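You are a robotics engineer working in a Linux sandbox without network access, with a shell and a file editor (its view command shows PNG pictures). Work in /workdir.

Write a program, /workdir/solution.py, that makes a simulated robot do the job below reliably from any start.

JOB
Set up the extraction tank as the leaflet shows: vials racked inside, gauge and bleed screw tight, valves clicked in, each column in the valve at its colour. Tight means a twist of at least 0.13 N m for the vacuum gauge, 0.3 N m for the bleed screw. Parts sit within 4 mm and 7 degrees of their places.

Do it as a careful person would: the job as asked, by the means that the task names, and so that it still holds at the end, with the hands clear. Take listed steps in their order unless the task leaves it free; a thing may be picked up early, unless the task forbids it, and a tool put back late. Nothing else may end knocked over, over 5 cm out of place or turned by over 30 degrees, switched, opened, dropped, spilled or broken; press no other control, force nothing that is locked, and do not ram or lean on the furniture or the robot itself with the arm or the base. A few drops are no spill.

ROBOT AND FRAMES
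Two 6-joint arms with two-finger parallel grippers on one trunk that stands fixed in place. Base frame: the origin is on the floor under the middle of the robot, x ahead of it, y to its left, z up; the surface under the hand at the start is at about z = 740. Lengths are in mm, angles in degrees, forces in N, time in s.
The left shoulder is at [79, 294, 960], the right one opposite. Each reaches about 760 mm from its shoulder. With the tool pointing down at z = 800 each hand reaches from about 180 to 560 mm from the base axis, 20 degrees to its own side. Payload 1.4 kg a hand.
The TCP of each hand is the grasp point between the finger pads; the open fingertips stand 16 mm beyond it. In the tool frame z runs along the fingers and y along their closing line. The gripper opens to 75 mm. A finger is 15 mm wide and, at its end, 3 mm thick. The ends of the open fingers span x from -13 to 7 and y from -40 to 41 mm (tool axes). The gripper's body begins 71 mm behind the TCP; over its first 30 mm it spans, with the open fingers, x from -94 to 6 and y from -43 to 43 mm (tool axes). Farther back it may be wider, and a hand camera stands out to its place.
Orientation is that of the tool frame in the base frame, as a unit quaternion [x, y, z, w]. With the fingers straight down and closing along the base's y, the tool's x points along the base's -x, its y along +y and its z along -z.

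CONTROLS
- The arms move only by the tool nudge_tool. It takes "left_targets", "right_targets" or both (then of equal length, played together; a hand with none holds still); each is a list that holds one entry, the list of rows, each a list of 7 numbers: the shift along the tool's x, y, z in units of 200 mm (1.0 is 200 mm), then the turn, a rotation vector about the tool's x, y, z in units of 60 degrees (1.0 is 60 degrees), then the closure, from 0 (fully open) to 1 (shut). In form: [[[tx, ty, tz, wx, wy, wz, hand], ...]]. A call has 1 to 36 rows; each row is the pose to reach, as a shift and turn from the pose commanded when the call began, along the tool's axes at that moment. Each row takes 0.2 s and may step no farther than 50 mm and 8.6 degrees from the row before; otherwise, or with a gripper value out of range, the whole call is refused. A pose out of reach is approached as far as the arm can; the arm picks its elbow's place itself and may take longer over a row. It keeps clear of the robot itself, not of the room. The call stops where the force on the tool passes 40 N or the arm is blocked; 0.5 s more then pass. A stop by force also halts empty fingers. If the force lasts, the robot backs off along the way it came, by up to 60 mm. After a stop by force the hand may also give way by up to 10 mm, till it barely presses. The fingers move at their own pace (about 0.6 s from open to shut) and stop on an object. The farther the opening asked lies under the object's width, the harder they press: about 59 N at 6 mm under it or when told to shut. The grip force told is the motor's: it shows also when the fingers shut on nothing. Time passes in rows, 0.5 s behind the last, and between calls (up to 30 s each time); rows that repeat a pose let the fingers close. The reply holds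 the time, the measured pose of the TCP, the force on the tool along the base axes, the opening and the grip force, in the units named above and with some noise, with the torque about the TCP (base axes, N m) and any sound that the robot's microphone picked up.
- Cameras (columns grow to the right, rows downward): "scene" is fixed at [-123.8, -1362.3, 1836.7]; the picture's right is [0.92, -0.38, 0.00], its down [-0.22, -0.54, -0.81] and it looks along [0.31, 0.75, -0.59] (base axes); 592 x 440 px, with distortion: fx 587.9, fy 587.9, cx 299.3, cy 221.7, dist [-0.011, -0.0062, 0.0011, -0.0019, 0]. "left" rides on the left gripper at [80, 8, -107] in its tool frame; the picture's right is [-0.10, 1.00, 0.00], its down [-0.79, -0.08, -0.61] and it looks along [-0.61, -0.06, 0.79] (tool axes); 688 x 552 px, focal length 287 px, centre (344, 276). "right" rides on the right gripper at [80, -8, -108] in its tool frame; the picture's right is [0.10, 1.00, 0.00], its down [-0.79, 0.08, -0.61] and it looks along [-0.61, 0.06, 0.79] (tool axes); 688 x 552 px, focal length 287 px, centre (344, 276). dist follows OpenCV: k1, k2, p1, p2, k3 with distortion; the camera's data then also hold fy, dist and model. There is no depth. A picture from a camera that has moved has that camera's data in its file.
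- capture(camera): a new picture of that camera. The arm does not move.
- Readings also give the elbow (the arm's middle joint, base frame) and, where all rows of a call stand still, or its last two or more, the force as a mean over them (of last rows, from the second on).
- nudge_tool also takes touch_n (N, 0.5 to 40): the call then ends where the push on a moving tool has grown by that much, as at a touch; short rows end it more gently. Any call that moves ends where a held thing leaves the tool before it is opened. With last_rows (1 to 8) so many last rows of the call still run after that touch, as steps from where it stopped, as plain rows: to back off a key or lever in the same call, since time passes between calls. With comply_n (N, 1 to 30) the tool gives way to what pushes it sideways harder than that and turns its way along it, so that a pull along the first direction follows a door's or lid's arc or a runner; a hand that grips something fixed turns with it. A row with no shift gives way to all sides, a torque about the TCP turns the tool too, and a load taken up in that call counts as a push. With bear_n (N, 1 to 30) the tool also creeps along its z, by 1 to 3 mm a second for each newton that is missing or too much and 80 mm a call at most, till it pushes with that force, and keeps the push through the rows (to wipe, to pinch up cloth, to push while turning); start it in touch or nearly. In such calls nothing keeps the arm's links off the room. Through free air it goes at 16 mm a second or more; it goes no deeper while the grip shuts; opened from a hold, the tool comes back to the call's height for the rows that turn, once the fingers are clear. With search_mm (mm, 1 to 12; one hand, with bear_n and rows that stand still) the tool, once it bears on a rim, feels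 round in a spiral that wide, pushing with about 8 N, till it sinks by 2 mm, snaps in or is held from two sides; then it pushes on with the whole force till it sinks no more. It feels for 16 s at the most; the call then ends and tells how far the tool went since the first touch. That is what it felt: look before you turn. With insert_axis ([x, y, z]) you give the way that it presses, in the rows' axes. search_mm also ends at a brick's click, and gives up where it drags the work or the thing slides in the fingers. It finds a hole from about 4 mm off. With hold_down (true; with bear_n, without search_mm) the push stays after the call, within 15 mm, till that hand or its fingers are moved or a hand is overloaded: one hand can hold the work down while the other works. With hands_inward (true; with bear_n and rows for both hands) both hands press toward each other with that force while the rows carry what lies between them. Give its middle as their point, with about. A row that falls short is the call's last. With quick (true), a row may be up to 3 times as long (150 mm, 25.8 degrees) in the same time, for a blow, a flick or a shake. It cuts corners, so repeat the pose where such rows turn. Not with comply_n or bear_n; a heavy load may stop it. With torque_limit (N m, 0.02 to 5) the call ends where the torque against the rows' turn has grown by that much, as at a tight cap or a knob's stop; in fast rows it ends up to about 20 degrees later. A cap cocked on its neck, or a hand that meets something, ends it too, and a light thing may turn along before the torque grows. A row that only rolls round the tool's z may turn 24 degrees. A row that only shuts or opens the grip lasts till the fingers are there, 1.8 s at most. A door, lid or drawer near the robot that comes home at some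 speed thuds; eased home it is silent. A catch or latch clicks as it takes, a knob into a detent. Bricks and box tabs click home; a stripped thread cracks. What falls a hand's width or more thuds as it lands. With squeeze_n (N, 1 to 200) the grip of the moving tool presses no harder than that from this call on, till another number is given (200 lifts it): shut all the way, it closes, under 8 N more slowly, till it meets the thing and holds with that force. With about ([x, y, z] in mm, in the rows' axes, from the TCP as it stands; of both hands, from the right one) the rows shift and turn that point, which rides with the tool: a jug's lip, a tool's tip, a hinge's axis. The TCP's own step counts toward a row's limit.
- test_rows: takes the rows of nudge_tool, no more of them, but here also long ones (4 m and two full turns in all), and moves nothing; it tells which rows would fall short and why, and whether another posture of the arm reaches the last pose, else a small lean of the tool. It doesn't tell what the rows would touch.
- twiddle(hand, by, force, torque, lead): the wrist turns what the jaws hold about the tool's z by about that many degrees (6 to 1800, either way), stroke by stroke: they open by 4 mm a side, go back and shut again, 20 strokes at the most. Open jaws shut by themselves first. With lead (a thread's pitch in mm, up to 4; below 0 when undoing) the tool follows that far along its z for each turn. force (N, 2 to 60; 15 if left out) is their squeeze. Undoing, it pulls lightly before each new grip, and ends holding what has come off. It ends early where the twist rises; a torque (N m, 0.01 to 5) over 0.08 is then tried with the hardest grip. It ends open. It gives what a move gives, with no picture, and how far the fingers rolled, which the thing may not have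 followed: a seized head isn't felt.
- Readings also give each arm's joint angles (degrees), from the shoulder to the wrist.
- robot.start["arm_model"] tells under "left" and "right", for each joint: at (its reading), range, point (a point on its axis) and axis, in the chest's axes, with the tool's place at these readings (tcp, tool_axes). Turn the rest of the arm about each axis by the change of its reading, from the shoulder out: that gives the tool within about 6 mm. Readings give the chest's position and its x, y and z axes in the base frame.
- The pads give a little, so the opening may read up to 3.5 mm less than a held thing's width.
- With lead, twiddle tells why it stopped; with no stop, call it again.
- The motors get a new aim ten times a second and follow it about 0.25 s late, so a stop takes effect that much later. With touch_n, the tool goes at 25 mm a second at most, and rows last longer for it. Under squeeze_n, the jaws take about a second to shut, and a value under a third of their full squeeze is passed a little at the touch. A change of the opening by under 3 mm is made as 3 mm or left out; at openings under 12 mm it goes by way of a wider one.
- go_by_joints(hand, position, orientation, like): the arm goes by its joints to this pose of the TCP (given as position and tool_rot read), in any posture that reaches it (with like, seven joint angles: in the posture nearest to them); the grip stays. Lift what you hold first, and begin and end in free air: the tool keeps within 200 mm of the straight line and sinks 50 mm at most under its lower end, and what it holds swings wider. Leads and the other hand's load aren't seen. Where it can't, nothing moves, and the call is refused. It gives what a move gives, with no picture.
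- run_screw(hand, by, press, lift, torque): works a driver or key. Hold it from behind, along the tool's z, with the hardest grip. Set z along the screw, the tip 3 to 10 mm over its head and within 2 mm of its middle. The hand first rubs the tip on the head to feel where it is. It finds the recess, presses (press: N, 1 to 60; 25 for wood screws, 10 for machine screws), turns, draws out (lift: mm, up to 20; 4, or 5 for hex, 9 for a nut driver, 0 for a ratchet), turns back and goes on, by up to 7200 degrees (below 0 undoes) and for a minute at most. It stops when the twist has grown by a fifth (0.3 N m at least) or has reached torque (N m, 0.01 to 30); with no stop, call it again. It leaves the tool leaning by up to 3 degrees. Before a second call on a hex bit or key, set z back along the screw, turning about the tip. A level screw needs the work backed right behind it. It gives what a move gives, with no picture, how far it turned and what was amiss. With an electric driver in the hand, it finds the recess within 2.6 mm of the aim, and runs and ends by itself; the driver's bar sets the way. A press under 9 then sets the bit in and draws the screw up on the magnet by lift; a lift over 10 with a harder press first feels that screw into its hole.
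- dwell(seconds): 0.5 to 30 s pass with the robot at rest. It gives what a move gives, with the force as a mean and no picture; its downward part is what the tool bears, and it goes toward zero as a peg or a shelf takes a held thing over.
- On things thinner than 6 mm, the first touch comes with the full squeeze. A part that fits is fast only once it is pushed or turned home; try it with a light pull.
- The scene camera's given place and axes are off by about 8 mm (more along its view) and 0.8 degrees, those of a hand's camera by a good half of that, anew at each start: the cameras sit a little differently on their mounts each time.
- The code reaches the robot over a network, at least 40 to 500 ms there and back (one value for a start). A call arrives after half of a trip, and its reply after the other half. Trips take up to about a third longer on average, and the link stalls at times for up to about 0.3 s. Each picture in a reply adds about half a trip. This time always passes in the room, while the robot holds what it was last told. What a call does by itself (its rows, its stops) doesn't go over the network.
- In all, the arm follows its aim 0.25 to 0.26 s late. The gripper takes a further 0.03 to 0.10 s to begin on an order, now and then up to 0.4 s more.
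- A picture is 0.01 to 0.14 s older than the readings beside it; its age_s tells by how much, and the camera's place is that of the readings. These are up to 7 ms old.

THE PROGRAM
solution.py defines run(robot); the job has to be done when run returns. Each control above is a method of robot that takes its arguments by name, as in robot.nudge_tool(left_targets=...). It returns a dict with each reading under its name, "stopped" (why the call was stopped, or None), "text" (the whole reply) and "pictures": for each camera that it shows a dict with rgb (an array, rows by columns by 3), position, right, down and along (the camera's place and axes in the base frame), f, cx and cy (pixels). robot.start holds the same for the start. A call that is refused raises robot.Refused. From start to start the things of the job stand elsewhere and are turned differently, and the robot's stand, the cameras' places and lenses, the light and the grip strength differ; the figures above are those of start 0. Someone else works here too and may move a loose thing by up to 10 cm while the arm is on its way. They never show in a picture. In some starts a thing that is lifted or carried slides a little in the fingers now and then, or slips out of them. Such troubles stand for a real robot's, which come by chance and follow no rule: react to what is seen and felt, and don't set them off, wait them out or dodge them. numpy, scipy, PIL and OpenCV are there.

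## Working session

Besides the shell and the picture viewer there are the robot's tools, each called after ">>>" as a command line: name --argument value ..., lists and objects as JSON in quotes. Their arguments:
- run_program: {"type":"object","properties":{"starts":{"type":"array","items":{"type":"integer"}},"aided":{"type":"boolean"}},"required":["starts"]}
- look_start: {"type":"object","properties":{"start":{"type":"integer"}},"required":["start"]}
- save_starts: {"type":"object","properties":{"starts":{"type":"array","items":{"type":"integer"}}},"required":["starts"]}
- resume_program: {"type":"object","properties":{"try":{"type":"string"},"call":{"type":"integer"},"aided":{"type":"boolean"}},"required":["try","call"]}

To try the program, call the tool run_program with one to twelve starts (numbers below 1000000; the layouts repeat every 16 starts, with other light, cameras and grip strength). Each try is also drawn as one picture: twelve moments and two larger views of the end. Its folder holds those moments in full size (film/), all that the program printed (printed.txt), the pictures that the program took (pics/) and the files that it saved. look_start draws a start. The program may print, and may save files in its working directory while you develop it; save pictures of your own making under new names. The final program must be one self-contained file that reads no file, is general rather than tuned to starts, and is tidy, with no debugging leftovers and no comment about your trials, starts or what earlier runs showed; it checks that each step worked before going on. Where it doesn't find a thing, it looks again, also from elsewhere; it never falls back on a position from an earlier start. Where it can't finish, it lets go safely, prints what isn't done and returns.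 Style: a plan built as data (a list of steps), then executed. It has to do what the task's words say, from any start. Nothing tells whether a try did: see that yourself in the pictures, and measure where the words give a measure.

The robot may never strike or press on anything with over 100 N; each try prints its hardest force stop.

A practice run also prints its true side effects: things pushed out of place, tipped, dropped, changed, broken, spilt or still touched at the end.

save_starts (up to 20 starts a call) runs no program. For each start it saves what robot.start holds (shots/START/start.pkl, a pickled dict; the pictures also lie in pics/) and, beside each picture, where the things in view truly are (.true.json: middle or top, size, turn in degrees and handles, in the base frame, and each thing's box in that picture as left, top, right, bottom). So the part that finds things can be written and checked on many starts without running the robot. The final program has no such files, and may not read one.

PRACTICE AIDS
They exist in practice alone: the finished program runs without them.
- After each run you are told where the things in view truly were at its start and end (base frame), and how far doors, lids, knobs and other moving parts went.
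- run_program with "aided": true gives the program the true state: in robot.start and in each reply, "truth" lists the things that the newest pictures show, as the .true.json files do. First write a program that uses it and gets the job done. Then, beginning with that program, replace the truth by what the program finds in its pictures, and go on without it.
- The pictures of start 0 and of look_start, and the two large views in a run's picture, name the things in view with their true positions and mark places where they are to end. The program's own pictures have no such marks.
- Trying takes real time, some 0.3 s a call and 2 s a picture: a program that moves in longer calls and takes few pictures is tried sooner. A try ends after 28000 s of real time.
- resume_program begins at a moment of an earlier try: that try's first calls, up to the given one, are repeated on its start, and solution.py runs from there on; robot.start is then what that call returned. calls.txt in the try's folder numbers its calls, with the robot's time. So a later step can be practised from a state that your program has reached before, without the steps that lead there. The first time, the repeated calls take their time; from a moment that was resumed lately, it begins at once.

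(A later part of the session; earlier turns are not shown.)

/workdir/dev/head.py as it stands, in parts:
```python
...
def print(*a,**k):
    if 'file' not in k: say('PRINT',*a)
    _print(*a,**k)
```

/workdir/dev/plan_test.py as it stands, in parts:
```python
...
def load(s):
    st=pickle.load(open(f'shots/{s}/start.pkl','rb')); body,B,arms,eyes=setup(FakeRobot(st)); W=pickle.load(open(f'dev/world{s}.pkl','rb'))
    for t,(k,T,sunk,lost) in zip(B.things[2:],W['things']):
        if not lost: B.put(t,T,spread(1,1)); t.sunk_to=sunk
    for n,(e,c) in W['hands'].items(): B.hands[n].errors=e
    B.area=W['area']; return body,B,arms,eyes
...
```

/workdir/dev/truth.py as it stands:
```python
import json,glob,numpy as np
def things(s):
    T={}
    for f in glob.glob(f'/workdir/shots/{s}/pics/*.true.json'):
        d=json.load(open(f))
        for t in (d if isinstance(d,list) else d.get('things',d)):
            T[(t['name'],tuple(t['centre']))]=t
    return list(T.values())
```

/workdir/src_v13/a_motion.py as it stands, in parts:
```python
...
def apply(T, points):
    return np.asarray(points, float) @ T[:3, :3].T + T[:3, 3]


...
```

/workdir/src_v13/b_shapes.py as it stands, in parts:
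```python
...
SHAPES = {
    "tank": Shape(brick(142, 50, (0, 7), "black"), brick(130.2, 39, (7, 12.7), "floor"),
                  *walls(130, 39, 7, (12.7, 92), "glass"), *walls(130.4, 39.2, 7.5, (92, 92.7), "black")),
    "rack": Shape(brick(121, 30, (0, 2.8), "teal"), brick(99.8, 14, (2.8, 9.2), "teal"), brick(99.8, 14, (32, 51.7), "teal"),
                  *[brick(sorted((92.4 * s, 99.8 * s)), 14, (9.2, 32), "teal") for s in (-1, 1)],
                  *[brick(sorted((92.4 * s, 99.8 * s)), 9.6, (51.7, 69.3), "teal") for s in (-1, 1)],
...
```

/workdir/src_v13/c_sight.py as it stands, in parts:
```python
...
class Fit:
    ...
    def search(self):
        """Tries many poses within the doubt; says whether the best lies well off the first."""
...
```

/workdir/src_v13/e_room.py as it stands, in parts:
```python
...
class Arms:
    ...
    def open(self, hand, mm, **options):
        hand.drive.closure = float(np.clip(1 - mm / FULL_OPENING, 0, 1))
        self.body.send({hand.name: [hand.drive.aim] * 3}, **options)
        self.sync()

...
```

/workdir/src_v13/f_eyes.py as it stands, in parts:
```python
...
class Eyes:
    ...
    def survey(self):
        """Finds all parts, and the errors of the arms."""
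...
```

```bash
cd /workdir; cat dev/lg.sh; sed -i 's/^\(.*\)cut -c/\1grep -v "hardest press" | cut -c/' dev/lg.sh; cat dev/lg.sh; grep -n "STEP\|PRINT" runs/013_start16/log.txt | cut -c1-170
```

```text
#!/bin/bash
# lg.sh run first last : the log between two calls, without noise
awk -v a=$2 -v b=$3 '$1>=a && $1<=b' /workdir/runs/$1/log.txt | grep -v '<nudge_tool>  stops so far: [0-9]*$' | sed -E 's/ (via|str|tra)[0-9.]+//g; s/stopped in row ([0-9]+) \([a-z]+ hand\): the arm was blocked; the commanded pose is now the measured one/BLOCKED r\1/g; s/\| stops so far.*//; s/stops so far.*//; s/  +/ /g; s/\[ /[/g; s/^ *([0-9]+) [0-9]+/\1/' | cut -c1-${4:-150}
#!/bin/bash
# lg.sh run first last : the log between two calls, without noise
awk -v a=$2 -v b=$3 '$1>=a && $1<=b' /workdir/runs/$1/log.txt | grep -v '<nudge_tool>  stops so far: [0-9]*$' | sed -E 's/ (via|str|tra)[0-9.]+//g; s/stopped in row ([0-9]+) \([a-z]+ hand\): the arm was blocked; the commanded pose is now the measured one/BLOCKED r\1/g; s/\| stops so far.*//; s/stops so far.*//; s/  +/ /g; s/\[ /[/g; s/^ *([0-9]+) [0-9]+/\1/' | grep -v "hardest press" | cut -c1-${4:-150}
1:   0     0 STEP finding the parts
3:  26    47 STEP drawing the tank within reach
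27:  74   158 STEP the rack in the tank
65: 139   286 STEP drawing the tank nearer
80: 173   351 STEP vial 1 in the rack
93: 193   386 STEP vial 2 in the rack
106: 211   417 STEP vial 3 in the rack
119: 233   450 STEP vial 4 in the rack
132: 252   478 STEP vial 5 in the rack
145: 271   506 STEP checking the vials
146: 277   519 STEP the lid on the tank
159: 293   543 STEP the vacuum gauge screwed tight
188: 376   726 STEP the bleed screw screwed tight
228: 510  1049 STEP valve 1 clicked in
248: 546  1109 STEP valve 2 clicked in
275: 590  1186 STEP valve 3 clicked in
293: 616  1230 STEP valve 4 clicked in
315: 706  1493 PRINT Trying again, since the valve is nowhere to be seen.
324: 764  1671 PRINT Taking another valve, since the valve is nowhere to be seen.
349: 804  1753 STEP valve 5 clicked in
360: 875  1959 PRINT Trouble with valve 5 clicked in: the valve is nowhere to be seen.
371: 945  2163 PRINT Trouble with valve 5 clicked in: the valve is nowhere to be seen.
382:1015  2372 PRINT Trouble with valve 5 clicked in: the valve is nowhere to be seen.
383:1015  2372 PRINT FAILED valve 5 clicked in
```

```bash
cd /workdir; grep -n "STEP\|PRINT" runs/013_start20/log.txt | cut -c1-170; echo; grep -n "STEP\|PRINT" runs/013_start24/log.txt | cut -c1-170 | tail -22
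```

```text
1:   0     0 STEP finding the parts
3:  26    51 STEP drawing the tank within reach
18:  63   151 STEP the rack in the tank
31:  84   194 STEP drawing the tank nearer
46: 117   254 STEP vial 1 in the rack
59: 138   299 STEP vial 2 in the rack
72: 158   332 STEP vial 3 in the rack
86: 180   368 STEP vial 4 in the rack
106: 214   425 PRINT Trying again, since the vial has slipped out.
117: 285   620 PRINT Taking another vial, since the vial is nowhere to be seen.
130: 304   666 STEP vial 5 in the rack
135: 354   814 PRINT Trouble with vial 5 in the rack: the vial is nowhere to be seen.
144: 404   973 PRINT Trouble with vial 5 in the rack: the vial is nowhere to be seen.
153: 461  1172 PRINT Trouble with vial 5 in the rack: the vial is nowhere to be seen.
154: 461  1172 PRINT FAILED vial 5 in the rack

79: 175   355 STEP vial 3 in the rack
92: 194   385 STEP vial 4 in the rack
107: 221   430 STEP vial 5 in the rack
120: 239   460 STEP checking the vials
121: 245   472 STEP the lid on the tank
134: 261   497 STEP the vacuum gauge screwed tight
165: 350   707 STEP the bleed screw screwed tight
204: 479  1034 STEP valve 1 clicked in
223: 506  1088 STEP valve 2 clicked in
248: 551  1180 STEP valve 3 clicked in
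285: 620  1340 STEP valve 4 clicked in
320: 674  1444 STEP valve 5 clicked in
355: 741  1574 PRINT Trying again, since the valve hasn't clicked in.
368: 757  1595 PRINT Trying again, since the valve hasn't clicked in.
381: 773  1615 PRINT Trying again, since the valve hasn't clicked in.
393: 788  1635 PRINT Trying again, since the valve hasn't clicked in.
408: 810  1668 PRINT Trying again, since the valve hasn't clicked in.
456: 887  1786 PRINT Trying again, since the valve doesn't go into the lid.
516: 988  1983 PRINT Trying again, since the valve doesn't go into the lid.
587:    if s.clock>min(LIMIT,T0[0]+STEP_LIMIT): raise Overtime()
591:1038  2064 PRINT .take(self.robot.nudge_tool(**targets, **options))
594:    if s.clock>min(LIMIT,T0[0]+STEP_LIMIT): raise Overtime()
```

```bash
cd /workdir; dev/lg.sh 013_start16 616 720 190; echo ------; dev/lg.sh 013_start20 180 220 190
```

```text
616 look l 
616 put valve [0.5 -0.6 0.2] lean 3.0
616 STEP valve 4 clicked in
616 plan valve [269. -5.6 746.4] axis [1. -0.1 -0. ] left a90 w32 [-4.5 -2. 16.1] cost 16.7 STOP [219.7 -32.2 747.2] None 13.2s
618 look l rac0.45
620 straddle (268 -6 758 y-98 p-0) err [-0.1 -0.2 1.3] open 46
621 grasp 31.7/32.1 59N
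623 look l rac0.45 val0.94 shift [-0.3 0.2 0.3] 0.3deg
624 carry (233 -22 782 y-45 p-13) open 31.7 [0. 0.8 23.5] lean 0.4
626 lower [0.3 0.4 5.7] -> [0.7 -0.5 -0.5] F [0.2 -0.1 3.2]
628 <nudge_tool> heard: thud, thud
630 look l val0.02
630 relocate valve
636 not shown valve [0.05, 0.06, 0.22]
636 not shown valve [0.05, 0.06, 0.22]
636 COMB valve
653 not shown valve [0.4, 0.39, 0.52]
653 PHANTOM valve [680. -227.9 746.3]
669 not shown valve [0.27, 0.4, 0.28]
669 PHANTOM valve [676.6 -159.1 748.7]
691 not shown valve [0.35, 0.25]
691 PHANTOM valve [641.5 -675.2 749.3]
706 not shown valve []
706 PHANTOM valve [311.9 588.1 756. ]
706 PRINT Trying again, since the valve is nowhere to be seen.
706 relocate valve
706 COMB valve
------
180 look r val0.54
180 put vial [-1.2 0.6 0.7] lean 0.9
180 STEP vial 4 in the rack
180 plan vial [405.6 -414.8 777.8] axis [0. 0. 1.] right a15 w15 [0.8 0. 63.9] cost 1.1 0.8s
182 look r
186 straddle (403 -414 815 y-15 p15) err [-2. -0.9 0.9] open 29
187 grasp 16.1/14.8 27N
189 look r shift [-0.1 0.7 -1.2] 1.1deg
191 look r val0.28 shift [0.2 0. -0.5] 0.3deg
191 carry (404 -269 913 y15 p14) open 16.1 [-1.3 -0.6 85. ] lean 0.3
195 lower [-0.1 -0.3 51.9] -> [-0.4 -0.8 36.8] F [-0.5 -0.1 5.7]
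197 lower [-0.3 -0.2 33.2] -> [0.1 -0.2 30.6] F [-3.8 -0.7 22.6]
198 push 5 [-1. -0.4 31.4] F [-2. -1. 6.] lean 0.3
199 NOT ENTERED [-0.1 -0.2 32. ] lean 0.1 
201 look r val0.28 shift [-0.1 0. -0.5] 0.4deg
203 lower [-0.4 -0.6 50.9] -> [-0.2 -0.5 37.6] F [-0.4 -0.8 6. ]
205 lower [0.3 -0.3 34.1] -> [0.1 -0. 30.3] F [-4.7 -1.2 21.8]
206 push 5 [-0.7 -0. 31.5] F [-1.1 -2.2 5.2] lean 0.2
207 NOT ENTERED [-0.4 0.1 32. ] lean 0.2 
209 look r rac0.27 val0.34 shift [-7.6 0.2 2.3] 5.8deg
209 relocate rack
214 <nudge_tool> stopped in row 14 (right hand): the held thing left the tool; the commanded pose is now the measured one heard: thud | stopped in row 14 (right hand): the held thing left th
214 PRINT Trying again, since the vial has slipped out.
215 <nudge_tool> heard: crash
215 ABANDON vial
218 relocate tray
```

```bash
cd /workdir; dev/lg.sh 013_start24 479 830 170
```

```text
479 stays screw [405.4 -199.8 869.4] -> [405.3 -200.5 868.6] axis [-0. -0. 1.] lid
479 tightened screw [0.9 0. -0.6] lean 2.6
479 STEP valve 1 clicked in
479 plan valve [271.4 120.6 760.8] axis [0. -0. 1.] right a0 w14 [0. 0. 25.5] cost 0.7 0.6s
481 look r rac0.54
483 straddle (270 119 777 y60 p0) err [0.3 -0.2 -1. ] open 28
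484 grasp 13.8/14.4 58N
486 look r rac0.58 val0.76 shift [-0.1 0. -0.5] 2.0deg
488 look r val0.73 val0.52 shift [0.5 0. -0.6] 0.2deg
488 carry (403 -20 899 y-45 p-2) open 13.8 [-1.9 -0.1 24.2] lean 0.6
490 look l rac0.53 val0.71 shift [-0.3 0. -0.2] 0.3deg
491 side look [-1.9 -0.1 24.2] -> [-1.4 -0.3 23.2] lean 0.6
495 lower [-1. 0. 11.5] -> [-0.5 0.7 8.2] F [-0.8 -1.3 4.1]
496 push 5 [-0.4 0.2 7.7] F [-0.4 -1.3 6. ] lean 0.3
498 push 12 [-0.5 -0.2 4.6] F [1.1 -0.4 10.8] lean 0.4
500 look r val0.59 val0.86 val0.47 shift [-1.1 0.3 4. ] 1.4deg
501 <nudge_tool> heard: snap
501 push 18 [0.6 -1.6 -4.1] F [0.3 0.7 15.2] lean 0.6
502 entered [0.5 -0.4 -2.1] lean 0.9 fast
506 look r val0.48
506 put valve [-0. 0. 0.4] lean 0.5
506 STEP valve 2 clicked in
506 plan valve [340. 74.2 746. ] axis [-0.9 -0.4 -0. ] left a55 w14 [-2.5 0. 29.7] cost 8.4 1.9s
510 look l lid0.50 rac0.30
516 straddle (324 66 754 y-154 p-36) err [-1.4 2.1 2. ] open 28
517 grasp 13.0/14.4 58N
519 look l lid0.54 rac0.29 val1.00 shift [0.9 -0.1 -0.2] 0.7deg
522 look l rac0.38 val0.97 shift [-0.3 0. 0.7] 0.5deg
522 carry (399 -53 903 y-15 p55) open 12.8 [6.7 -3.9 24. ] lean 1.4
522 side look [6.7 -3.9 24. ] -> [6.7 -3.9 24. ] lean 1.4
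526 lower [0.6 -0.7 13.2] -> [1.8 -0.8 8.8] F [-1.6 -0.5 3.5]
527 push 5 [1.2 -0.2 7. ] F [-1. -0.2 3.8] lean 0.7
529 push 12 [-0.4 0.7 2.9] F [1.2 -0.8 9.6] lean 0.1
531 look l tan0.56 rac0.40 val1.00 shift [-0. 0. 0.1] 0.5deg
531 entered [1.6 -0.5 5.2] lean 0.5 
535 look l rac0.40
535 put valve [1.1 -0.5 4.7] lean 0.8
535 upright valve right a15 [0. 0. 25.5]
538 look r 
542 straddle (402 -55 882 y45 p15) err [0.8 0.6 0.2] open 28
543 grasp 13.8/14.4 58N
544 push 12 [-0.5 0. 3.4] F [0.4 0.2 12.4] lean 0.6
545 push 18 [-1.3 -0.3 1.3] F [0.2 -0.5 18.3] lean 0.9
546 <nudge_tool> heard: snap
546 push 24 [-3.3 -1.5 -4.9] F [0.4 -0.7 22.4] lean 1.8
551 look r 
551 STEP valve 3 clicked in
551 plan valve [421.4 79.3 745.5] axis [-0.2 -1. 0. ] left a135 w14 [-4.6 0. 23.7] cost 22.0 STOP [300.2 79.3 747.2] None 11.5s
554 look l
560 straddle (421 76 754 y-79 p45) err [-0.8 -0.4 0.9] open 22
561 grasp 13.1/14.4 58N
563 look l val0.92 shift [3.9 0.5 -6.9] 1.2deg
564 carry (297 53 775 y-89 p45) open 13.0 [-3. -0. 21.] lean 0.2
566 lower [1.1 0.7 5.8] -> [1.5 0.5 1.2] F [-1.6 2.3 7.5]
570 look l rac0.55
570 put valve [1.3 0.4 1.8] lean 1.0
570 plan valve [301.7 63.7 748.8] axis [0. -1. -0.] right a-38 w14 [4.3 0. 27.8] cost 8.4 1.1s
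574 look r rac0.32 gre0.25 val0.19
578 straddle (301 39 754 y-269 p50) err [-2.1 -0.9 -0.9] open 28
579 grasp 12.8/14.4 58N
581 look r rac0.32 gre0.23 val0.69 val0.17 shift [0.5 0.1 0.6] 0.9deg
584 look r val0.59 shift [-0. -0.1 0. ] 0.1deg
584 carry (408 -94 908 y-60 p-37) open 12.8 [0.2 0.9 28.4] lean 0.4
586 look l val0.84 shift [-2.3 -0. 1.7] 1.9deg
587 side look [0.2 0.9 28.4] -> [0.4 0.1 24.8] lean 1.6
590 lower [-0.8 0.1 13.5] -> [-0.1 0.3 8.3] F [2.4 0. 3.8]
591 push 5 [0.1 -0.2 6.1] F [0.1 0. 6.6] lean 0.6
593 push 12 [0.6 -0.7 2.3] F [0.9 -0.1 12.6] lean 1.4
595 look r val0.69 shift [0.1 0. -0.2] 0.2deg
595 entered [-0.1 0.2 5.7] lean 2.3 
599 look r 
599 put valve [0.4 0.3 5.7] lean 2.5
599 relocate valve
606 stays valve [529.4 216.2 744.9] -> [529.2 216.4 745. ] axis [1. -0.2 -0. ] None
606 upright valve right a15 [0. 0. 25.5]
609 look r rac0.44 scr0.46
611 straddle (403 -90 883 y30 p15) err [0.1 0.6 0.3] open 28
612 grasp 13.0/14.4 58N
613 push 12 [-0.8 -0.5 3.8] F [1.9 -0.2 13.3] lean 0.3
614 push 18 [-1.4 -0.8 1.6] F [-0.6 -0.5 17.9] lean 0.7
615 <nudge_tool> heard: snap
615 push 24 [-3. -1.5 -4.1] F [-0.3 -0.8 23.4] lean 1.4
620 look r rac0.42 scr0.57
620 STEP valve 4 clicked in
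620 plan valve [529.2 216.3 745.1] axis [1. -0.2 -0. ] left a90 w32 [-4.5 -2. 16.1] cost 13.5 STOP [564.2 83.2 747.2] None 4.5s
623 look l val0.56
625 straddle (528 215 757 y-102 p-0) err [-0.5 2.3 0. ] open 46
626 grasp 31.7/32.1 58N
628 look l val0.92 val0.39 shift [0.5 0.1 -0. ] 0.3deg
629 carry (560 100 777 y0 p26) open 31.7 [0.5 1.6 22.8] lean 0.4
631 lower [1.7 -1.3 9.9] -> [0.8 -2.7 0.9] F [-0.9 1.3 4.6]
635 look l val0.53
635 put valve [0.1 -2.3 -1.2] lean 4.0
635 plan valve [563.3 97. 746.4] axis [-0.1 1. 0. ] left a55 w14 [-2.5 0. 29.7] cost 6.8 0.7s
637 look l 
641 straddle (562 113 755 y-267 p-34) err [-2.5 -0.6 0.6] open 28
642 grasp 13.1/14.4 58N
644 look l val1.00 shift [0.6 0.3 -0. ] 0.4deg
646 look l tan0.59 rac0.55 val1.00 shift [-0.5 -0. 0.8] 0.5deg
646 carry (401 -123 901 y-15 p55) open 13.1 [6.8 -2.7 23.5] lean 1.2
646 side look [6.8 -2.7 23.5] -> [6.8 -2.7 23.5] lean 1.2
650 lower [0. 0.9 15.4] -> [0.9 0.1 9.3] F [-2.1 0.4 4.5]
651 push 5 [0.2 0.8 7.5] F [-0.7 0.4 7.2] lean 0.2
653 push 12 [-0.6 1.6 2.9] F [-0.5 0.1 12.9] lean 0.3
655 look l tan0.60 rac0.42 val1.00 shift [-0.4 -0. 0.5] 0.4deg
655 entered [1.1 -0.4 5.7] lean 0.7 
659 look l 
659 put valve [0.7 -0.4 5.2] lean 1.9
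659 upright valve right a15 [0. 0. 25.5]
662 look r rac0.47 scr0.48
664 straddle (403 -124 883 y30 p15) err [1. -0.5 -0.1] open 28
665 grasp 13.1/14.4 58N
666 push 12 [0.1 -0.4 3.8] F [-0.4 0.9 13. ] lean 0.3
667 push 18 [-0.5 -0.4 1.7] F [0.3 0.1 19.9] lean 0.3
668 push 24 [-2.8 -1.7 -1.1] F [0.3 0.1 23.9] lean 0.7
669 <nudge_tool> heard: snap
669 push 30 [-5. -2.9 -9.2] F [-0.4 0.2 28.3] lean 1.5
674 look r rac0.45 scr0.46
674 STEP valve 5 clicked in
674 plan valve [598.2 188.2 743.8] axis [1. 0.1 0. ] left a120 w14 [-4.9 0. 25. ] cost 20.5 STOP [564.2 103.3 747.2] None 2.4s
677 look l val0.48
683 straddle (602 190 754 y-15 p30) err [1.3 -0.6 1.7] open 22
684 grasp 13.0/14.4 58N
686 look l val0.34 shift [0. 0. 0.] 0.0deg
687 carry (564 82 782 y-89 p31) open 13.0 [-0.2 2.2 23.2] lean 0.6
689 lower [1.6 -0.9 6.4] -> [1.6 -1.3 -2.6] F [-1.3 0.2 0.4]
693 look l val0.53
693 put valve [1.6 -1.3 0. ] lean 0.0
693 plan valve [565.8 86. 747.2] axis [-0. -1. 0.] right a-38 w14 [4.3 0. 27.8] cost 7.5 2.3s
696 look r 
706 straddle (565 68 755 y89 p49) err [1.3 1.9 -1.4] open 28
707 grasp 13.0/14.4 58N
709 look r val0.62 shift [2.2 0. 2. ] 1.5deg
711 look r val0.46 shift [0. 0. 0.] 0.0deg
711 carry (394 -157 896 y-210 p-36) open 12.8 [-5.5 -4.2 18.4] lean 1.1
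713 look l rac0.48 val0.10 shift [0. -0. -0.] 0.0deg
714 side look [-5.5 -4.2 18.4] -> [-6.2 -4.7 17.1] lean 1.0
718 lower [-0.7 -0.8 14.9] -> [-0.8 -1.1 1.1] F [-1.3 0.2 0.8]
719 push 12 [-4.5 0.2 -5.3] F [0.1 0.3 11.8] lean 1.5
721 look r val0.27 shift [-0. -0. -0.] 0.0deg
721 entered [-3. 0.1 -2.7] lean 0.8 
725 look r 
725 put valve [-1.6 0.4 -0.5] lean 3.3
725 upright valve right a0 [0. 0. 25.5]
728 look r rac0.48 scr0.46
730 straddle (400 -156 874 y0 p0) err [-0.4 1.7 -0.3] open 28
731 grasp 13.6/14.4 58N
732 push 12 [-4. 2.5 -5. ] F [0.4 -0.7 13.9] lean 0.2
733 push 18 [-3.9 2.5 -5.8] F [1.2 1. 21.5] lean 0.2
734 push 24 [-5.4 1.5 -7.6] F [1.2 0.2 27.4] lean 0.2
735 push 30 [-6.4 1.3 -11.4] F [1.8 0.3 31.6] lean 0.7
736 push 36 [-6.6 1.1 -13. ] F [0.6 1.2 38.4] lean 0.9
741 look r rac0.47 scr0.34 val0.50
741 PRINT Trying again, since the valve hasn't clicked in.
741 upright valve right a15 [0. 0. 25.5]
743 look r rac0.51 scr0.39 val0.46
745 straddle (402 -157 877 y15 p15) err [-0.3 -0. -0.7] open 28
746 grasp 12.8/14.4 58N
747 push 12 [-0.7 -0. -1.6] F [0.2 -0.1 14.2] lean 0.2
748 push 18 [-1.6 0.1 -2.5] F [-1. -1. 20.3] lean 0.3
749 push 24 [-4.3 -1.1 -6.3] F [0.1 -0.5 24.9] lean 0.9
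750 push 30 [-5.2 -1.4 -8.9] F [0.7 -1.2 31.1] lean 1.3
751 push 36 [-5.9 -1.1 -9.9] F [0. -1.5 37.7] lean 1.5
752 <nudge_tool> stopped in row 3 (right hand): the force on the tool passed its limit at 41 N (the readings are from after the stop); the commanded pose is now the measu
752 push 40 [1.1 1.9 -1.1] F [0.3 0.4 2.8] lean 0.7
757 look r rac0.42 scr0.47 val0.53
757 PRINT Trying again, since the valve hasn't clicked in.
757 upright valve right a15 [0.8 0. 30.4]
759 look r tan0.59 rac0.52 scr0.39 val0.47
761 straddle (403 -157 882 y15 p15) err [-0.8 -0.7 -0.6] open 28
762 grasp 12.8/14.4 58N
763 push 12 [-0.4 -1. -1.4] F [0.4 1.9 14.6] lean 0.1
764 push 18 [-0.8 -1.3 -2.4] F [0.2 0.9 20.1] lean 0.2
765 push 24 [-2.9 -2.2 -4.8] F [0.8 1.2 26.3] lean 0.5
766 push 30 [-4.7 -3. -9. ] F [-1.1 2. 31.6] lean 0.7
767 push 36 [-5.2 -3.2 -10. ] F [-1. 0.6 37.8] lean 0.7
768 <nudge_tool> stopped in row 2 (right hand): the force on the tool passed its limit at 41 N (the readings are from after the stop); the commanded pose is now the measu
768 push 40 [2.8 0.6 -1. ] F [-1. 0.3 1.3] lean 1.5
773 look r rac0.45 scr0.43
773 PRINT Trying again, since the valve hasn't clicked in.
773 upright valve right a0 [2. 0. 30.]
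775 look r rac0.49 scr0.53
777 straddle (407 -156 878 y0 p0) err [0.2 1.3 0.7] open 28
778 grasp 13.6/14.4 58N
779 push 12 [0.7 2.1 -6. ] F [0.7 0.1 14.9] lean 0.2
780 push 18 [0.4 2. -7.1] F [0.1 -0.1 21.6] lean 0.2
781 push 24 [-1.4 1.1 -9.1] F [0.6 0.1 26.3] lean 0.2
782 push 30 [-2.3 0.5 -13.2] F [1.7 0.8 31.9] lean 0.8
783 <nudge_tool> stopped in row 3 (right hand): the force on the tool passed its limit at 40 N (the readings are from after the stop); the commanded pose is now the measu
783 push 36 [-5.8 1.6 -4.8] F [-1.1 0.1 1.2] lean 1.1
788 look r rac0.47 scr0.38
788 PRINT Trying again, since the valve hasn't clicked in.
788 upright valve right a0 [0. 0. 25.5]
790 look r rac0.49 scr0.49
792 straddle (402 -154 877 y0 p0) err [0.8 -0.3 -0.6] open 28
793 grasp 13.6/14.4 58N
794 push 12 [-2.2 1.7 -2.4] F [-0.9 0.9 13.3] lean 0.1
795 push 18 [-1.8 1.5 -3.5] F [-2.8 0. 19.6] lean 0.0
796 push 24 [-1.5 1.2 -4.3] F [-1.2 1.2 26.5] lean 0.2
797 push 30 [-4. 0.2 -9.2] F [-2.4 -0.1 29.6] lean 1.2
798 push 36 [-4.5 0. -10.7] F [-1.3 0. 37.2] lean 1.6
799 <nudge_tool> stopped in row 3 (right hand): the force on the tool passed its limit at 42 N (the readings are from after the stop); the commanded pose is now the measu
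799 push 40 [-10.3 1.1 -1.8] F [0.7 1. 0.7] lean 2.6
804 look r rac0.51 scr0.37 val0.25
804 relocate valve
810 RELOCATED valve [405.7 -157.1 861.8] -> [397.5 -156. 854.8] axis [-0. -0. 1.] lid
810 PRINT Trying again, since the valve hasn't clicked in.
810 relocate valve
816 stays valve [397.5 -156. 854.8] -> [397.6 -155.7 853.9] axis [-0. -0. 1.] lid
816 plan valve [397.6 -155.7 853.9] axis [-0. -0. 1.] left a30 w14 [-0.5 0. 30.4] cost 3.8 0.7s
819 look l val0.58 val0.59
825 straddle (393 -152 873 y-45 p30) err [-0.7 1.4 -1.9] open 28
826 grasp 13.6/14.4 58N
828 look l val0.59 val0.33 shift [0. 0. 0.] 0.0deg
830 look l val0.36 shift [0. 0. 0.] 0.0deg
830 carry (401 -153 904 y-60 p30) open 13.6 [-0.9 -1.8 23.9] lean 0.5
830 side look [-0.9 -1.8 23.9] -> [-0.9 -1.8 23.9] lean 0.5
```

```bash
cd /workdir; cat dev/show.py; export OPENBLAS_NUM_THREADS=1; python dev/show.py 013_start24 677,686,693,696,709,711,713,725,728 4 45 valve
```

```text
"""show.py run call[,call..] [scale] [crop radius] [kind]: pictures of a run with the belief drawn in"""
from rep import *
def picture(run,call,s=1.,r=None,kind=None,wire=True,cache={}):
    if run not in cache: cache[run]=load_calls(run)[1],pickle.load(open(f'runs/{run}/looks.pkl','rb'))
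    calls,L=cache[run]; k=max(i for i in range(min(call,len(calls))) if calls[i][0]=='capture'); p=list(full(calls[k][2])['pictures'].values())[0]
    im=np.ascontiguousarray(cv2.resize(p['rgb'][...,::-1],None,fx=s,fy=s,interpolation=cv2.INTER_CUBIC)); c=np.array([344,276]); at=np.array([344,150])
    for l in [l for l in L if l['call']==k+1]:
        eye=l['eye']; best=1e9
        for kd,T,sh in l['things']:
            P=(apply(T,SHAPES[kd].edges(apply(inverse(T),eye[:3,3]),3 if s<3 else 1.5)[0])-eye[:3,3])@eye[:3,:3]; P=P[P[:,2]>30]
            px=c-.5+p['f']*P[:,:2]/P[:,2:]
            if kd==kind and len(P) and P[:,2].mean()<best: best=P[:,2].mean(); at=px.mean(0)
            for q in px[(np.abs(px-c)<400).all(1)] if wire else (): cv2.circle(im,tuple(np.round(((q+.5)*s-.5)*16).astype(int)),int(7*s**.5),(0,255,0) if sh is None or sh>.55 else (0,0,255),-1,cv2.LINE_AA,4)
    if r: x,y=int(np.clip(at[0],r,688-r)*s),int(np.clip(at[1],r,552-r)*s); r=int(r*s); im=im[y-r:y+r,x-r:x+r]
    im=np.ascontiguousarray(im[::-1,::-1]); cv2.putText(im,'%s %d'%(run[-7:],k+1),(4,14),0,.45,(0,255,255),1); return im
if __name__=='__main__':
    a=sys.argv[1:]; s=float(a[2]) if len(a)>2 else .7; r=int(a[3]) if len(a)>3 else None
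    ims=[picture(a[0],int(c.rstrip('n')),s,r,a[4] if len(a)>4 else None,c[-1]!='n') for c in a[1].split(',')]
    sheet(ims,max(1,min(len(ims),1500//ims[0].shape[1])),'v/a.png')
```

View /workdir/v/a.png

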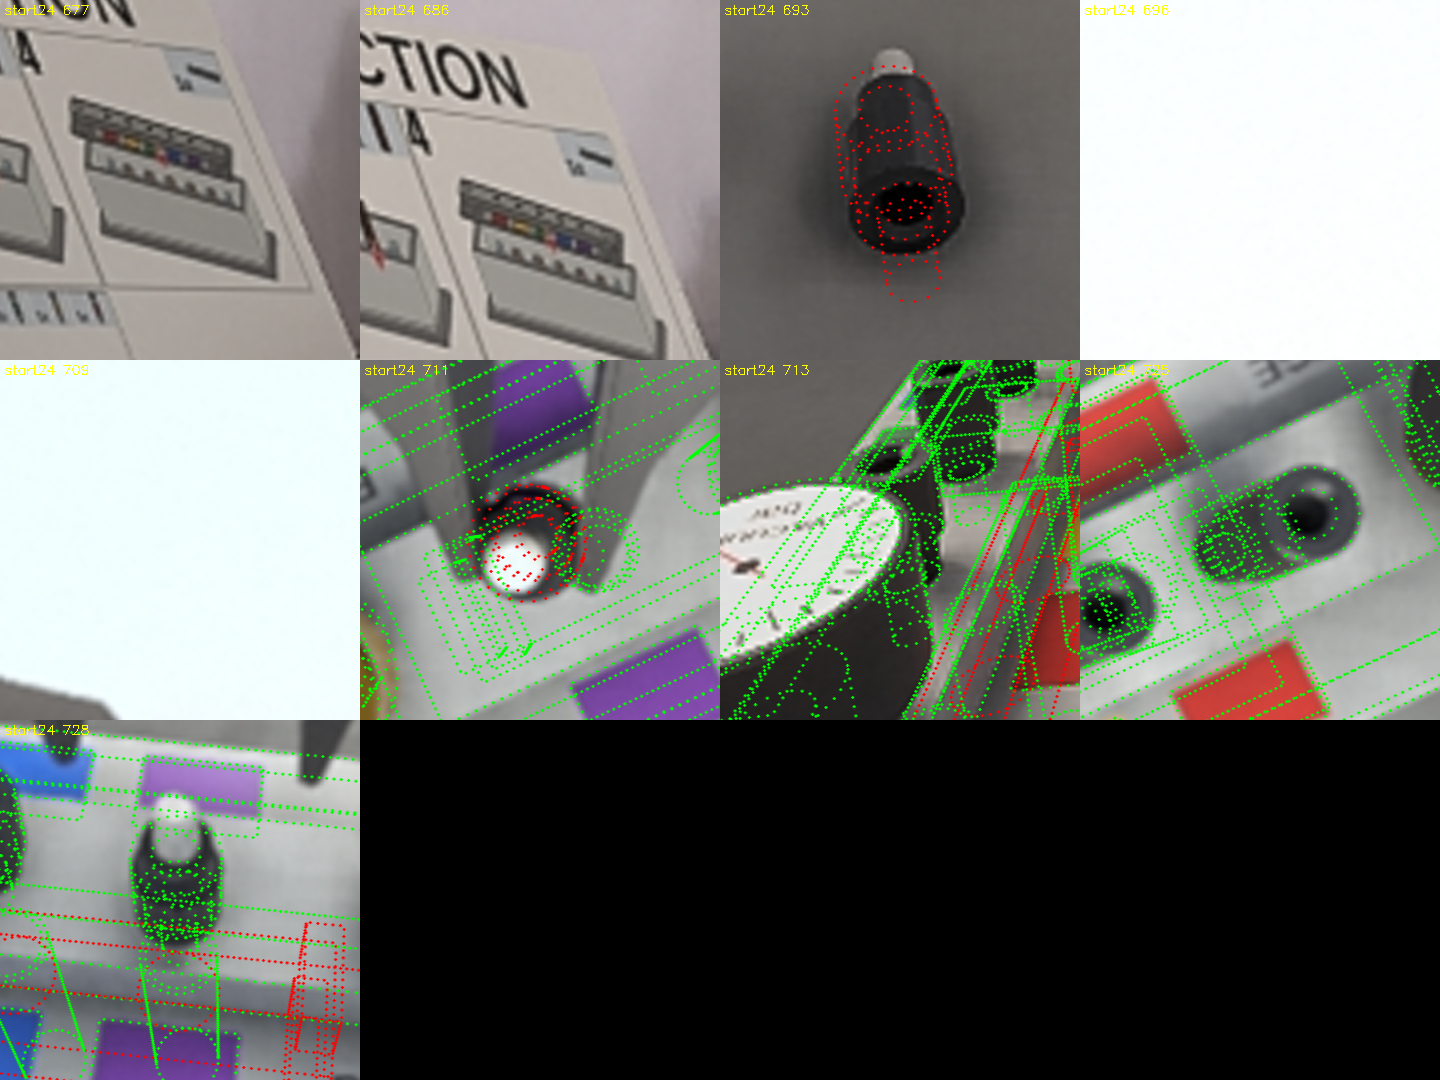

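```bash
cd /workdir; export OPENBLAS_NUM_THREADS=1; sed -i 's/ (via|str|tra)\[0-9.\]+/ (str|tra)[0-9.]+/' dev/lg.sh; dev/lg.sh 013_start20 180 214 190 | grep look; python dev/show.py 013_start20 189,191,201,209 1.5 150 vial; cp v/a.png v/b.png; grep -n "STEP valve 4" runs/013_start17/log.txt
```

```text
180 look r val0.54
182 look r
189 look r via0.87 shift [-0.1 0.7 -1.2] 1.1deg
191 look r via0.93 val0.28 shift [0.2 0. -0.5] 0.3deg
201 look r via0.91 val0.28 shift [-0.1 0. -0.5] 0.4deg
209 look r rac0.27 via0.39 via0.53 via0.82 via0.38 val0.34 shift [-7.6 0.2 2.3] 5.8deg
398: 681  1529 STEP valve 4 clicked in
```

View /workdir/v/b.png

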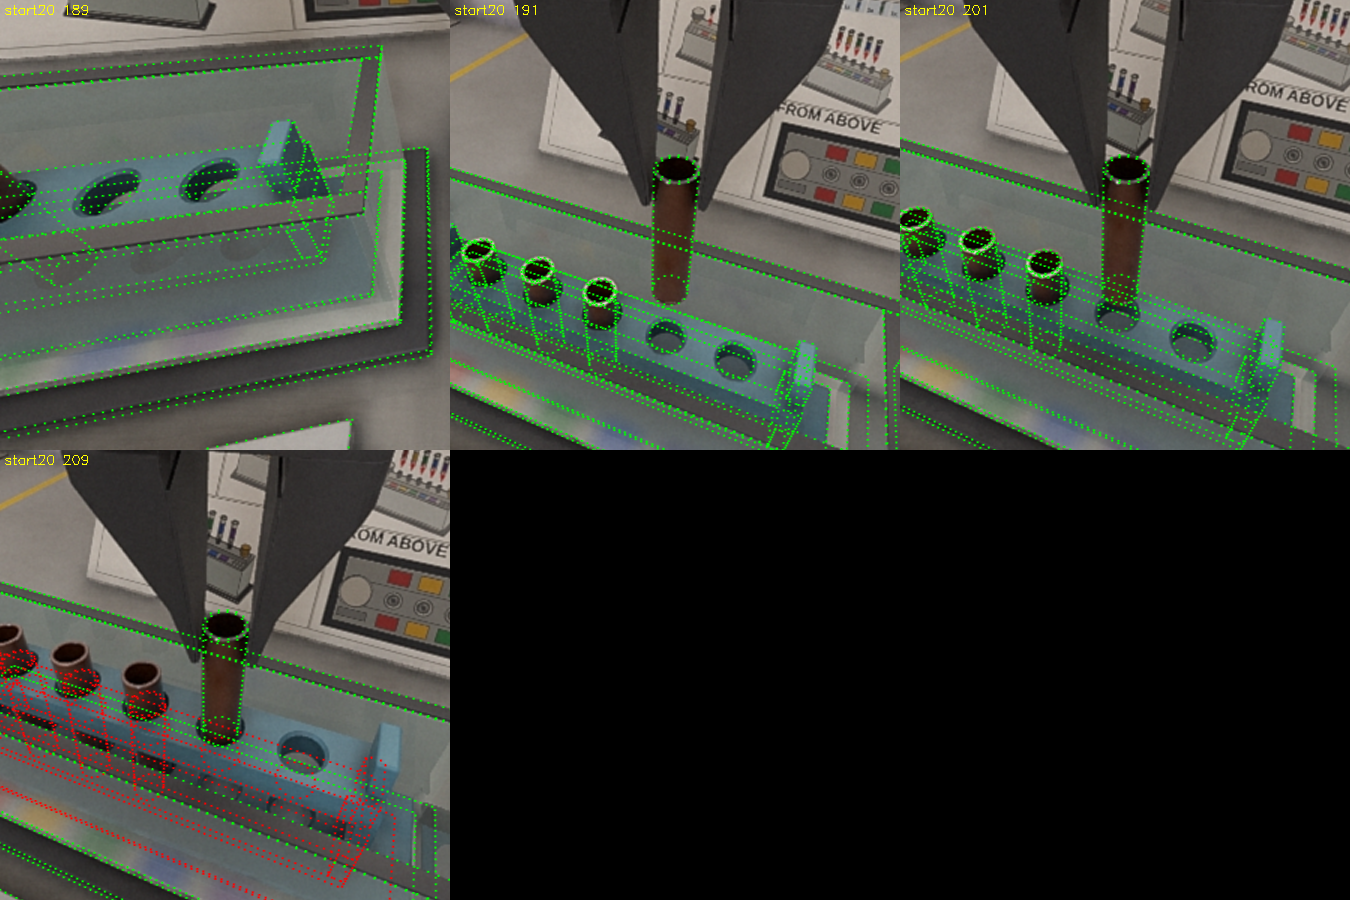

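```bash
cd /workdir; cat > dev/vials.py <<'E'
import sys,re,glob
for f in sorted(sum((glob.glob(f'runs/{r}*/log.txt') for r in sys.argv[1:]),[])):
    on=False; out=[]
    for l in open(f):
        if 'STEP' in l:
            if out: print(f[5:-8],' '.join(out))
            on='vial' in l and 'checking' not in l; out=[]
        elif on:
            m=re.search(r'grasp ([\d.]+)/[\d.]+ (\d+)N',l)
            if m: out.append('g%s/%s'%m.groups())
            m=re.search(r'plan vial.*(left|right) (a-?\d+) w\d+ \[(.*?)\]',l)
            if m: out.append(m[2]+'@'+m[3].split()[-1])
            m=re.search(r'lower \[(.*?)\] -> \[(.*?)\] F \[(.*?)\]',l)
            if m: out.append('%s>%s(%s)'%(m[1].split()[-1],m[2].split()[-1],m[3].split()[-1]))
            if 'NOT ENT' in l: out.append('NO')
E
python dev/vials.py 013
```

```text
013_start16 a15@63.9 g16.2/28 50.>32.6(0.) 10.3>-0.4(5.)
013_start16 a15@63.9 g16.2/27 48.2>34.4(0.5) 11.5>0.1(3.5)
013_start16 a15@63.9 g16.2/27 50.8>31.9(1.5) 9.6>0.3(4.7)
013_start16 a15@63.9 g16.2/27 50.9>33.(2.5) 10.6>0.6(4.6)
013_start16 a15@63.9 g15.5/28 52.1>31.3(0.4) 7.7>0.4(6.3)
013_start17 a15@63.9 g16.4/28 49.4>33.(1.3) 10.8>1.3(5.5)
013_start17 a15@63.9 g16.4/27 50.8>32.1(0.8) 9.8>0.2(4.6)
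013_start17 a15@63.9 g16.4/27 50.3>31.7(0.5) 11.1>-0.1(5.)
013_start17 a30@63.9 g16.4/27 51.8>33.4(1.2) 9.7>-1.6(2.9)
013_start17 a45@63.6 g16.2/26 52.1>36.9(4.4) 34.9>2.1(7.4)
013_start18 a0@63.5 g16.4/27 49.3>34.5(1.) 13.9>0.5(0.8)
013_start18 a15@63.9 g15.5/27 50.7>33.9(1.2) 10.2>0.8(4.8)
013_start18 a15@63.9 g16.0/28 49.2>32.8(1.2) 9.5>-0.(3.1)
013_start18 a15@63.9 g16.2/28 51.7>30.8(1.6) 8.3>-0.6(4.1)
013_start18 a15@63.9 g16.4/28 52.>26.2(-0.2) 5.4>-2.6(5.1)
013_start19 a30@63.9 g15.5/27 49.4>32.1(0.7) 9.5>-0.1(2.)
013_start19 a15@63.9 g15.5/26 52.7>37.2(0.6) 14.5>0.5(2.6)
013_start19 a15@63.9 g16.2/26 48.4>36.7(0.9) 14.4>3.2(0.7)
013_start19 a15@63.9 g16.3/27 52.>47.5(9.9) NO 54.2>31.7(1.6) 9.3>0.2(5.3)
013_start19 a15@63.9 g16.3/27 49.2>34.2(1.1) 11.4>0.7(3.1)
013_start20 a15@63.9 g15.6/26 51.4>32.7(-0.2) 10.1>-0.3(4.3)
013_start20 a15@63.9 g16.3/27 52.8>33.1(0.4) 13.1>0.(3.4)
013_start20 a15@63.9 g16.1/27 52.>34.5(0.5) 14.8>2.4(4.4)
013_start20 a15@63.9 g16.1/27 51.9>36.8(5.7) 33.2>30.6(22.6) NO 50.9>37.6(6.) 34.1>30.3(21.8) NO a15@63.9 g16.3/28 50.5>31.8(1.9) 8.6>0.(3.4)
013_start22 a15@63.9 g15.4/27 49.8>32.(0.7) 9.7>-0.4(5.5)
013_start22 a15@63.9 g15.4/27 49.9>32.2(0.8) 12.9>0.1(2.3)
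013_start22 a15@63.9 g15.4/28 49.2>32.6(1.) 10.6>-1.(2.8)
013_start22 a15@63.9 g15.4/28 50.1>33.5(1.3) 11.2>-0.5(3.3)
013_start22 a15@63.9 g15.4/27 51.1>37.5(0.9) 11.9>2.(1.1)
013_start24 a0@63.5 g16.3/28 50.1>32.1(0.4) 9.6>-1.(3.1)
013_start24 a15@63.9 g15.5/27 50.6>31.6(0.6) 9.8>0.2(5.1)
013_start24 a15@63.9 g15.4/28 50.>33.2(0.1) 11.3>-0.7(0.8)
013_start24 a15@63.9 g15.4/26 50.>36.4(1.5) 13.5>0.7(0.7)
013_start24 a15@63.9 g15.4/26 51.3>31.(0.2) 8.5>-2.9(0.)
```

```bash
cd /workdir; export OPENBLAS_NUM_THREADS=1; dev/lg.sh 013_start16 26 175 190 | grep -i "bench\|drawn\|reach\|stopped"; python dev/show.py 013_start16 618,623,630,632 0.7; cp v/a.png v/b.png; dev/lg.sh 013_start17 681 740 190
```

```text
26 STEP drawing the tank within reach
74 drawn [582.4 -127.5 741.2] -> [470.9 -124.8 741.5] goal [470. -127.5 740. ] yaw -90.0
173 drawn [528. -145.8 741.4] -> [401.4 -146.8 741.5] goal [400. -145.8 740. ] yaw -90.3
681 look r rac0.38
681 STEP valve 4 clicked in
681 plan valve [299.9 45.6 746.2] axis [0.6 -0.8 0. ] right a65 w14 [-3.2 0. 29.2] cost 10.8 2.1s
683 look r val0.55
687 straddle (308 33 756 y-53 p-23) err [-2.1 -2.1 0.5] open 28
688 grasp 13.0/14.4 59N
690 look r val0.51 shift [0. 0. 0.] 0.0deg
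693 look r tan0.58 rac0.17 via0.21 via0.22 via0.19 via0.20 via0.21 val0.54 shift [0. 0. 0.] 0.0deg
693 carry (401 -287 909 y-1 p67) open 13.0 [8. -1.4 32.3] lean 1.8
696 look l rac0.56 val0.73 shift [1.1 0.1 1.5] 1.9deg
697 side look [8. -1.4 32.3] -> [8.6 -0.3 31.1] lean 3.7
700 lower [0.7 0.6 13.1] -> [0.3 0.8 1.3] F [0.3 0.7 0.6]
701 push 9 [-1.7 -0.1 -1. ] F [3.4 -0.5 6.5] lean 0.5
703 look r rac0.31 val0.39 shift [0. -0. -0.1] 0.0deg
703 entered [0.4 0.7 0.2] lean 0.3 
707 look r rac0.19 via0.19
707 put valve [-1.7 1.6 -0.6] lean 6.3
707 upright valve right a15 [0.8 0. 30.4]
709 look r rac0.44 val0.46
711 straddle (403 -284 882 y0 p15) err [0. -0.4 0.1] open 28
712 grasp 12.8/14.4 59N
713 push 12 [0.5 0.7 -1.2] F [0.3 -0.8 16.2] lean 0.2
714 push 18 [0.1 0.3 -1.6] F [0. -0.8 20.9] lean 0.4
715 push 24 [-2.7 -0.4 -4.5] F [-1.5 -0.7 26.4] lean 1.2
716 push 30 [-3.7 -1.2 -7.4] F [-0.2 1. 30.7] lean 1.7
717 push 36 [1.1 -0.7 -1.4] F [-0.6 -0.3 0.5] lean 1.6
722 look r rac0.32 val0.40
722 relocate valve
728 stays valve [404.5 -286.6 862.2] -> [402.8 -284.8 859.5] axis [0.1 0. 1. ] lid
729 PRINT Trying again, since the valve hasn't clicked in.
729 upright valve right a0 [2. 0. 30.]
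731 look r 
733 straddle (402 -284 880 y-45 p0) err [0.5 0.1 0.3] open 28
734 grasp 12.8/14.4 59N
735 push 12 [-2.2 2.4 -3.9] F [-1. -0.2 13. ] lean 0.3
736 push 18 [-2.2 2.1 -4.3] F [-0.7 -1.1 19.9] lean 0.3
737 push 24 [-1.8 1.6 -4.7] F [-1.4 -0.4 27.4] lean 0.3
738 push 30 [-5.2 1.5 -9.4] F [-0.8 -0.7 31.2] lean 0.7
739 push 36 [-5.5 1. -10.1] F [-2. 0.1 39.7] lean 0.8
740 push 43 [-10.9 6.2 -2.3] F [-0.5 -0.4 0.8] lean 2.0
```

View /workdir/v/b.png

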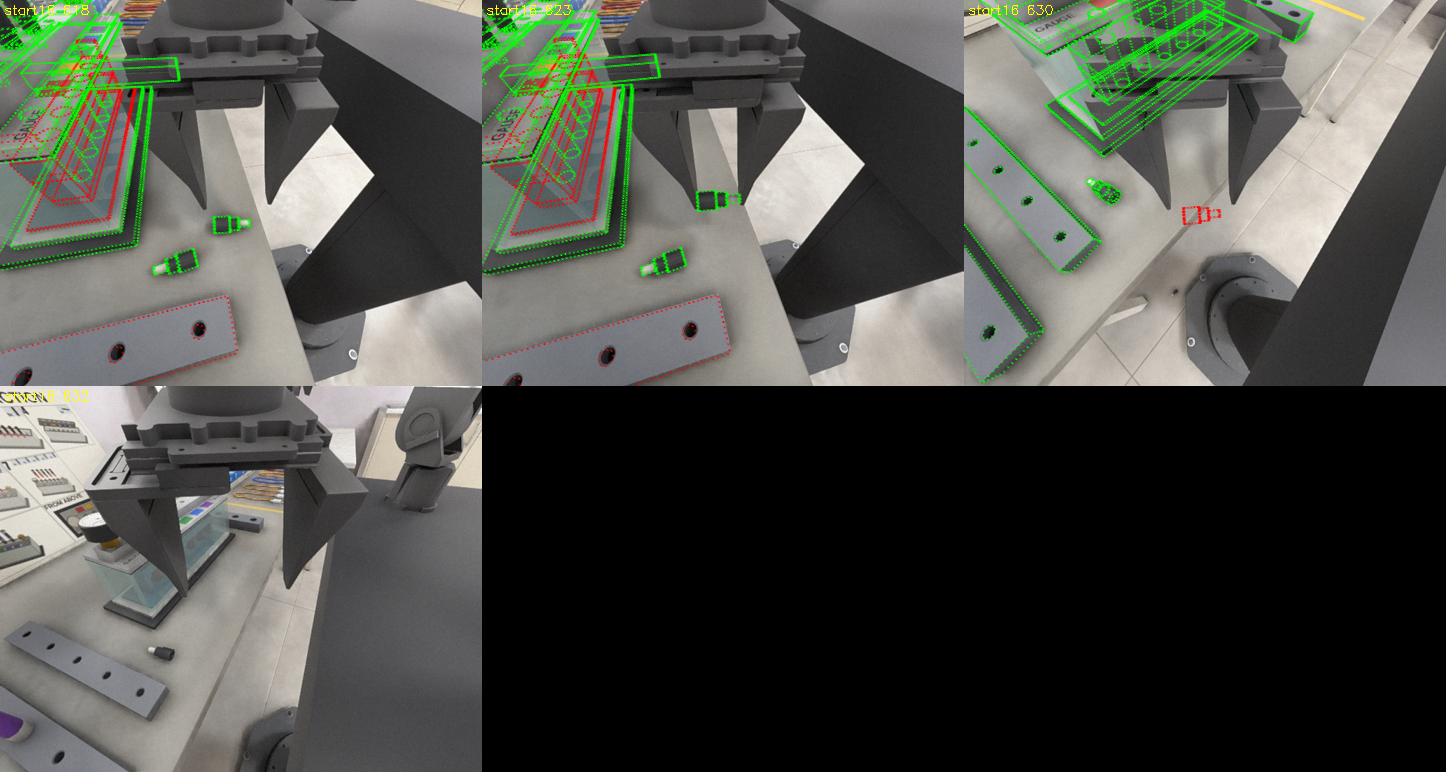

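```bash
cd /workdir; export OPENBLAS_NUM_THREADS=1; cat > dev/t_area.py <<'E'
from rep import *
import glob
for run in sorted(glob.glob('runs/013*')):
    try: S=pickle.load(open(run+'/survey.pkl','rb'))
    except Exception as e: print(run,'none'); continue
    st=pickle.load(open(run+'/states.pkl','rb'))
    lows=sorted((round(apply(T,SHAPES[k].extremes)[:,0].min()),k) for k,T,_,lost in S['things'] if T is not None and not lost)
    tank=[T for k,T,_,_ in S['things'] if k=='tank'][0]
    print(run[-7:],'area0 %.0f'%S['area'][0,0],'last %.0f'%st[-1][1]['area'][0,0],'tank-335: %.0f'%(tank[0,3]-335),lows[:4])
E
python dev/t_area.py; python dev/show.py 013_start17 683,690,693,696,707,709 4 45 valve
```

```text
start16 area0 252 last 149 tank-335: 247 [(252, 'valve'), (263, 'strip'), (278, 'yellow'), (286, 'strip')]
start17 area0 312 last 276 tank-335: 277 [(312, 'rack'), (319, 'yellow'), (324, 'valve'), (342, 'strip')]
start18 area0 179 last 179 tank-335: 141 [(179, 'valve'), (182, 'strip'), (182, 'strip'), (196, 'tray')]
start19 area0 148 last 148 tank-335: 130 [(148, 'rack'), (190, 'tray'), (192, 'strip'), (195, 'strip')]
start20 area0 195 last 195 tank-335: 159 [(195, 'valve'), (209, 'rack'), (225, 'yellow'), (239, 'tray')]
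start21 area0 306 last 276 tank-335: 324 [(306, 'valve'), (321, 'rack'), (322, 'tray'), (341, 'vial')]
start22 area0 282 last 282 tank-335: 244 [(282, 'rack'), (282, 'valve'), (287, 'tray'), (288, 'strip')]
start24 area0 218 last 218 tank-335: 213 [(218, 'rack'), (249, 'strip'), (249, 'strip'), (250, 'tray')]
runs/013_start25 none
runs/013_start26 none
runs/013_start30 none
start31 area0 329 last 276 tank-335: 287 [(329, 'rack'), (340, 'gauge'), (341, 'tray'), (350, 'strip')]
```

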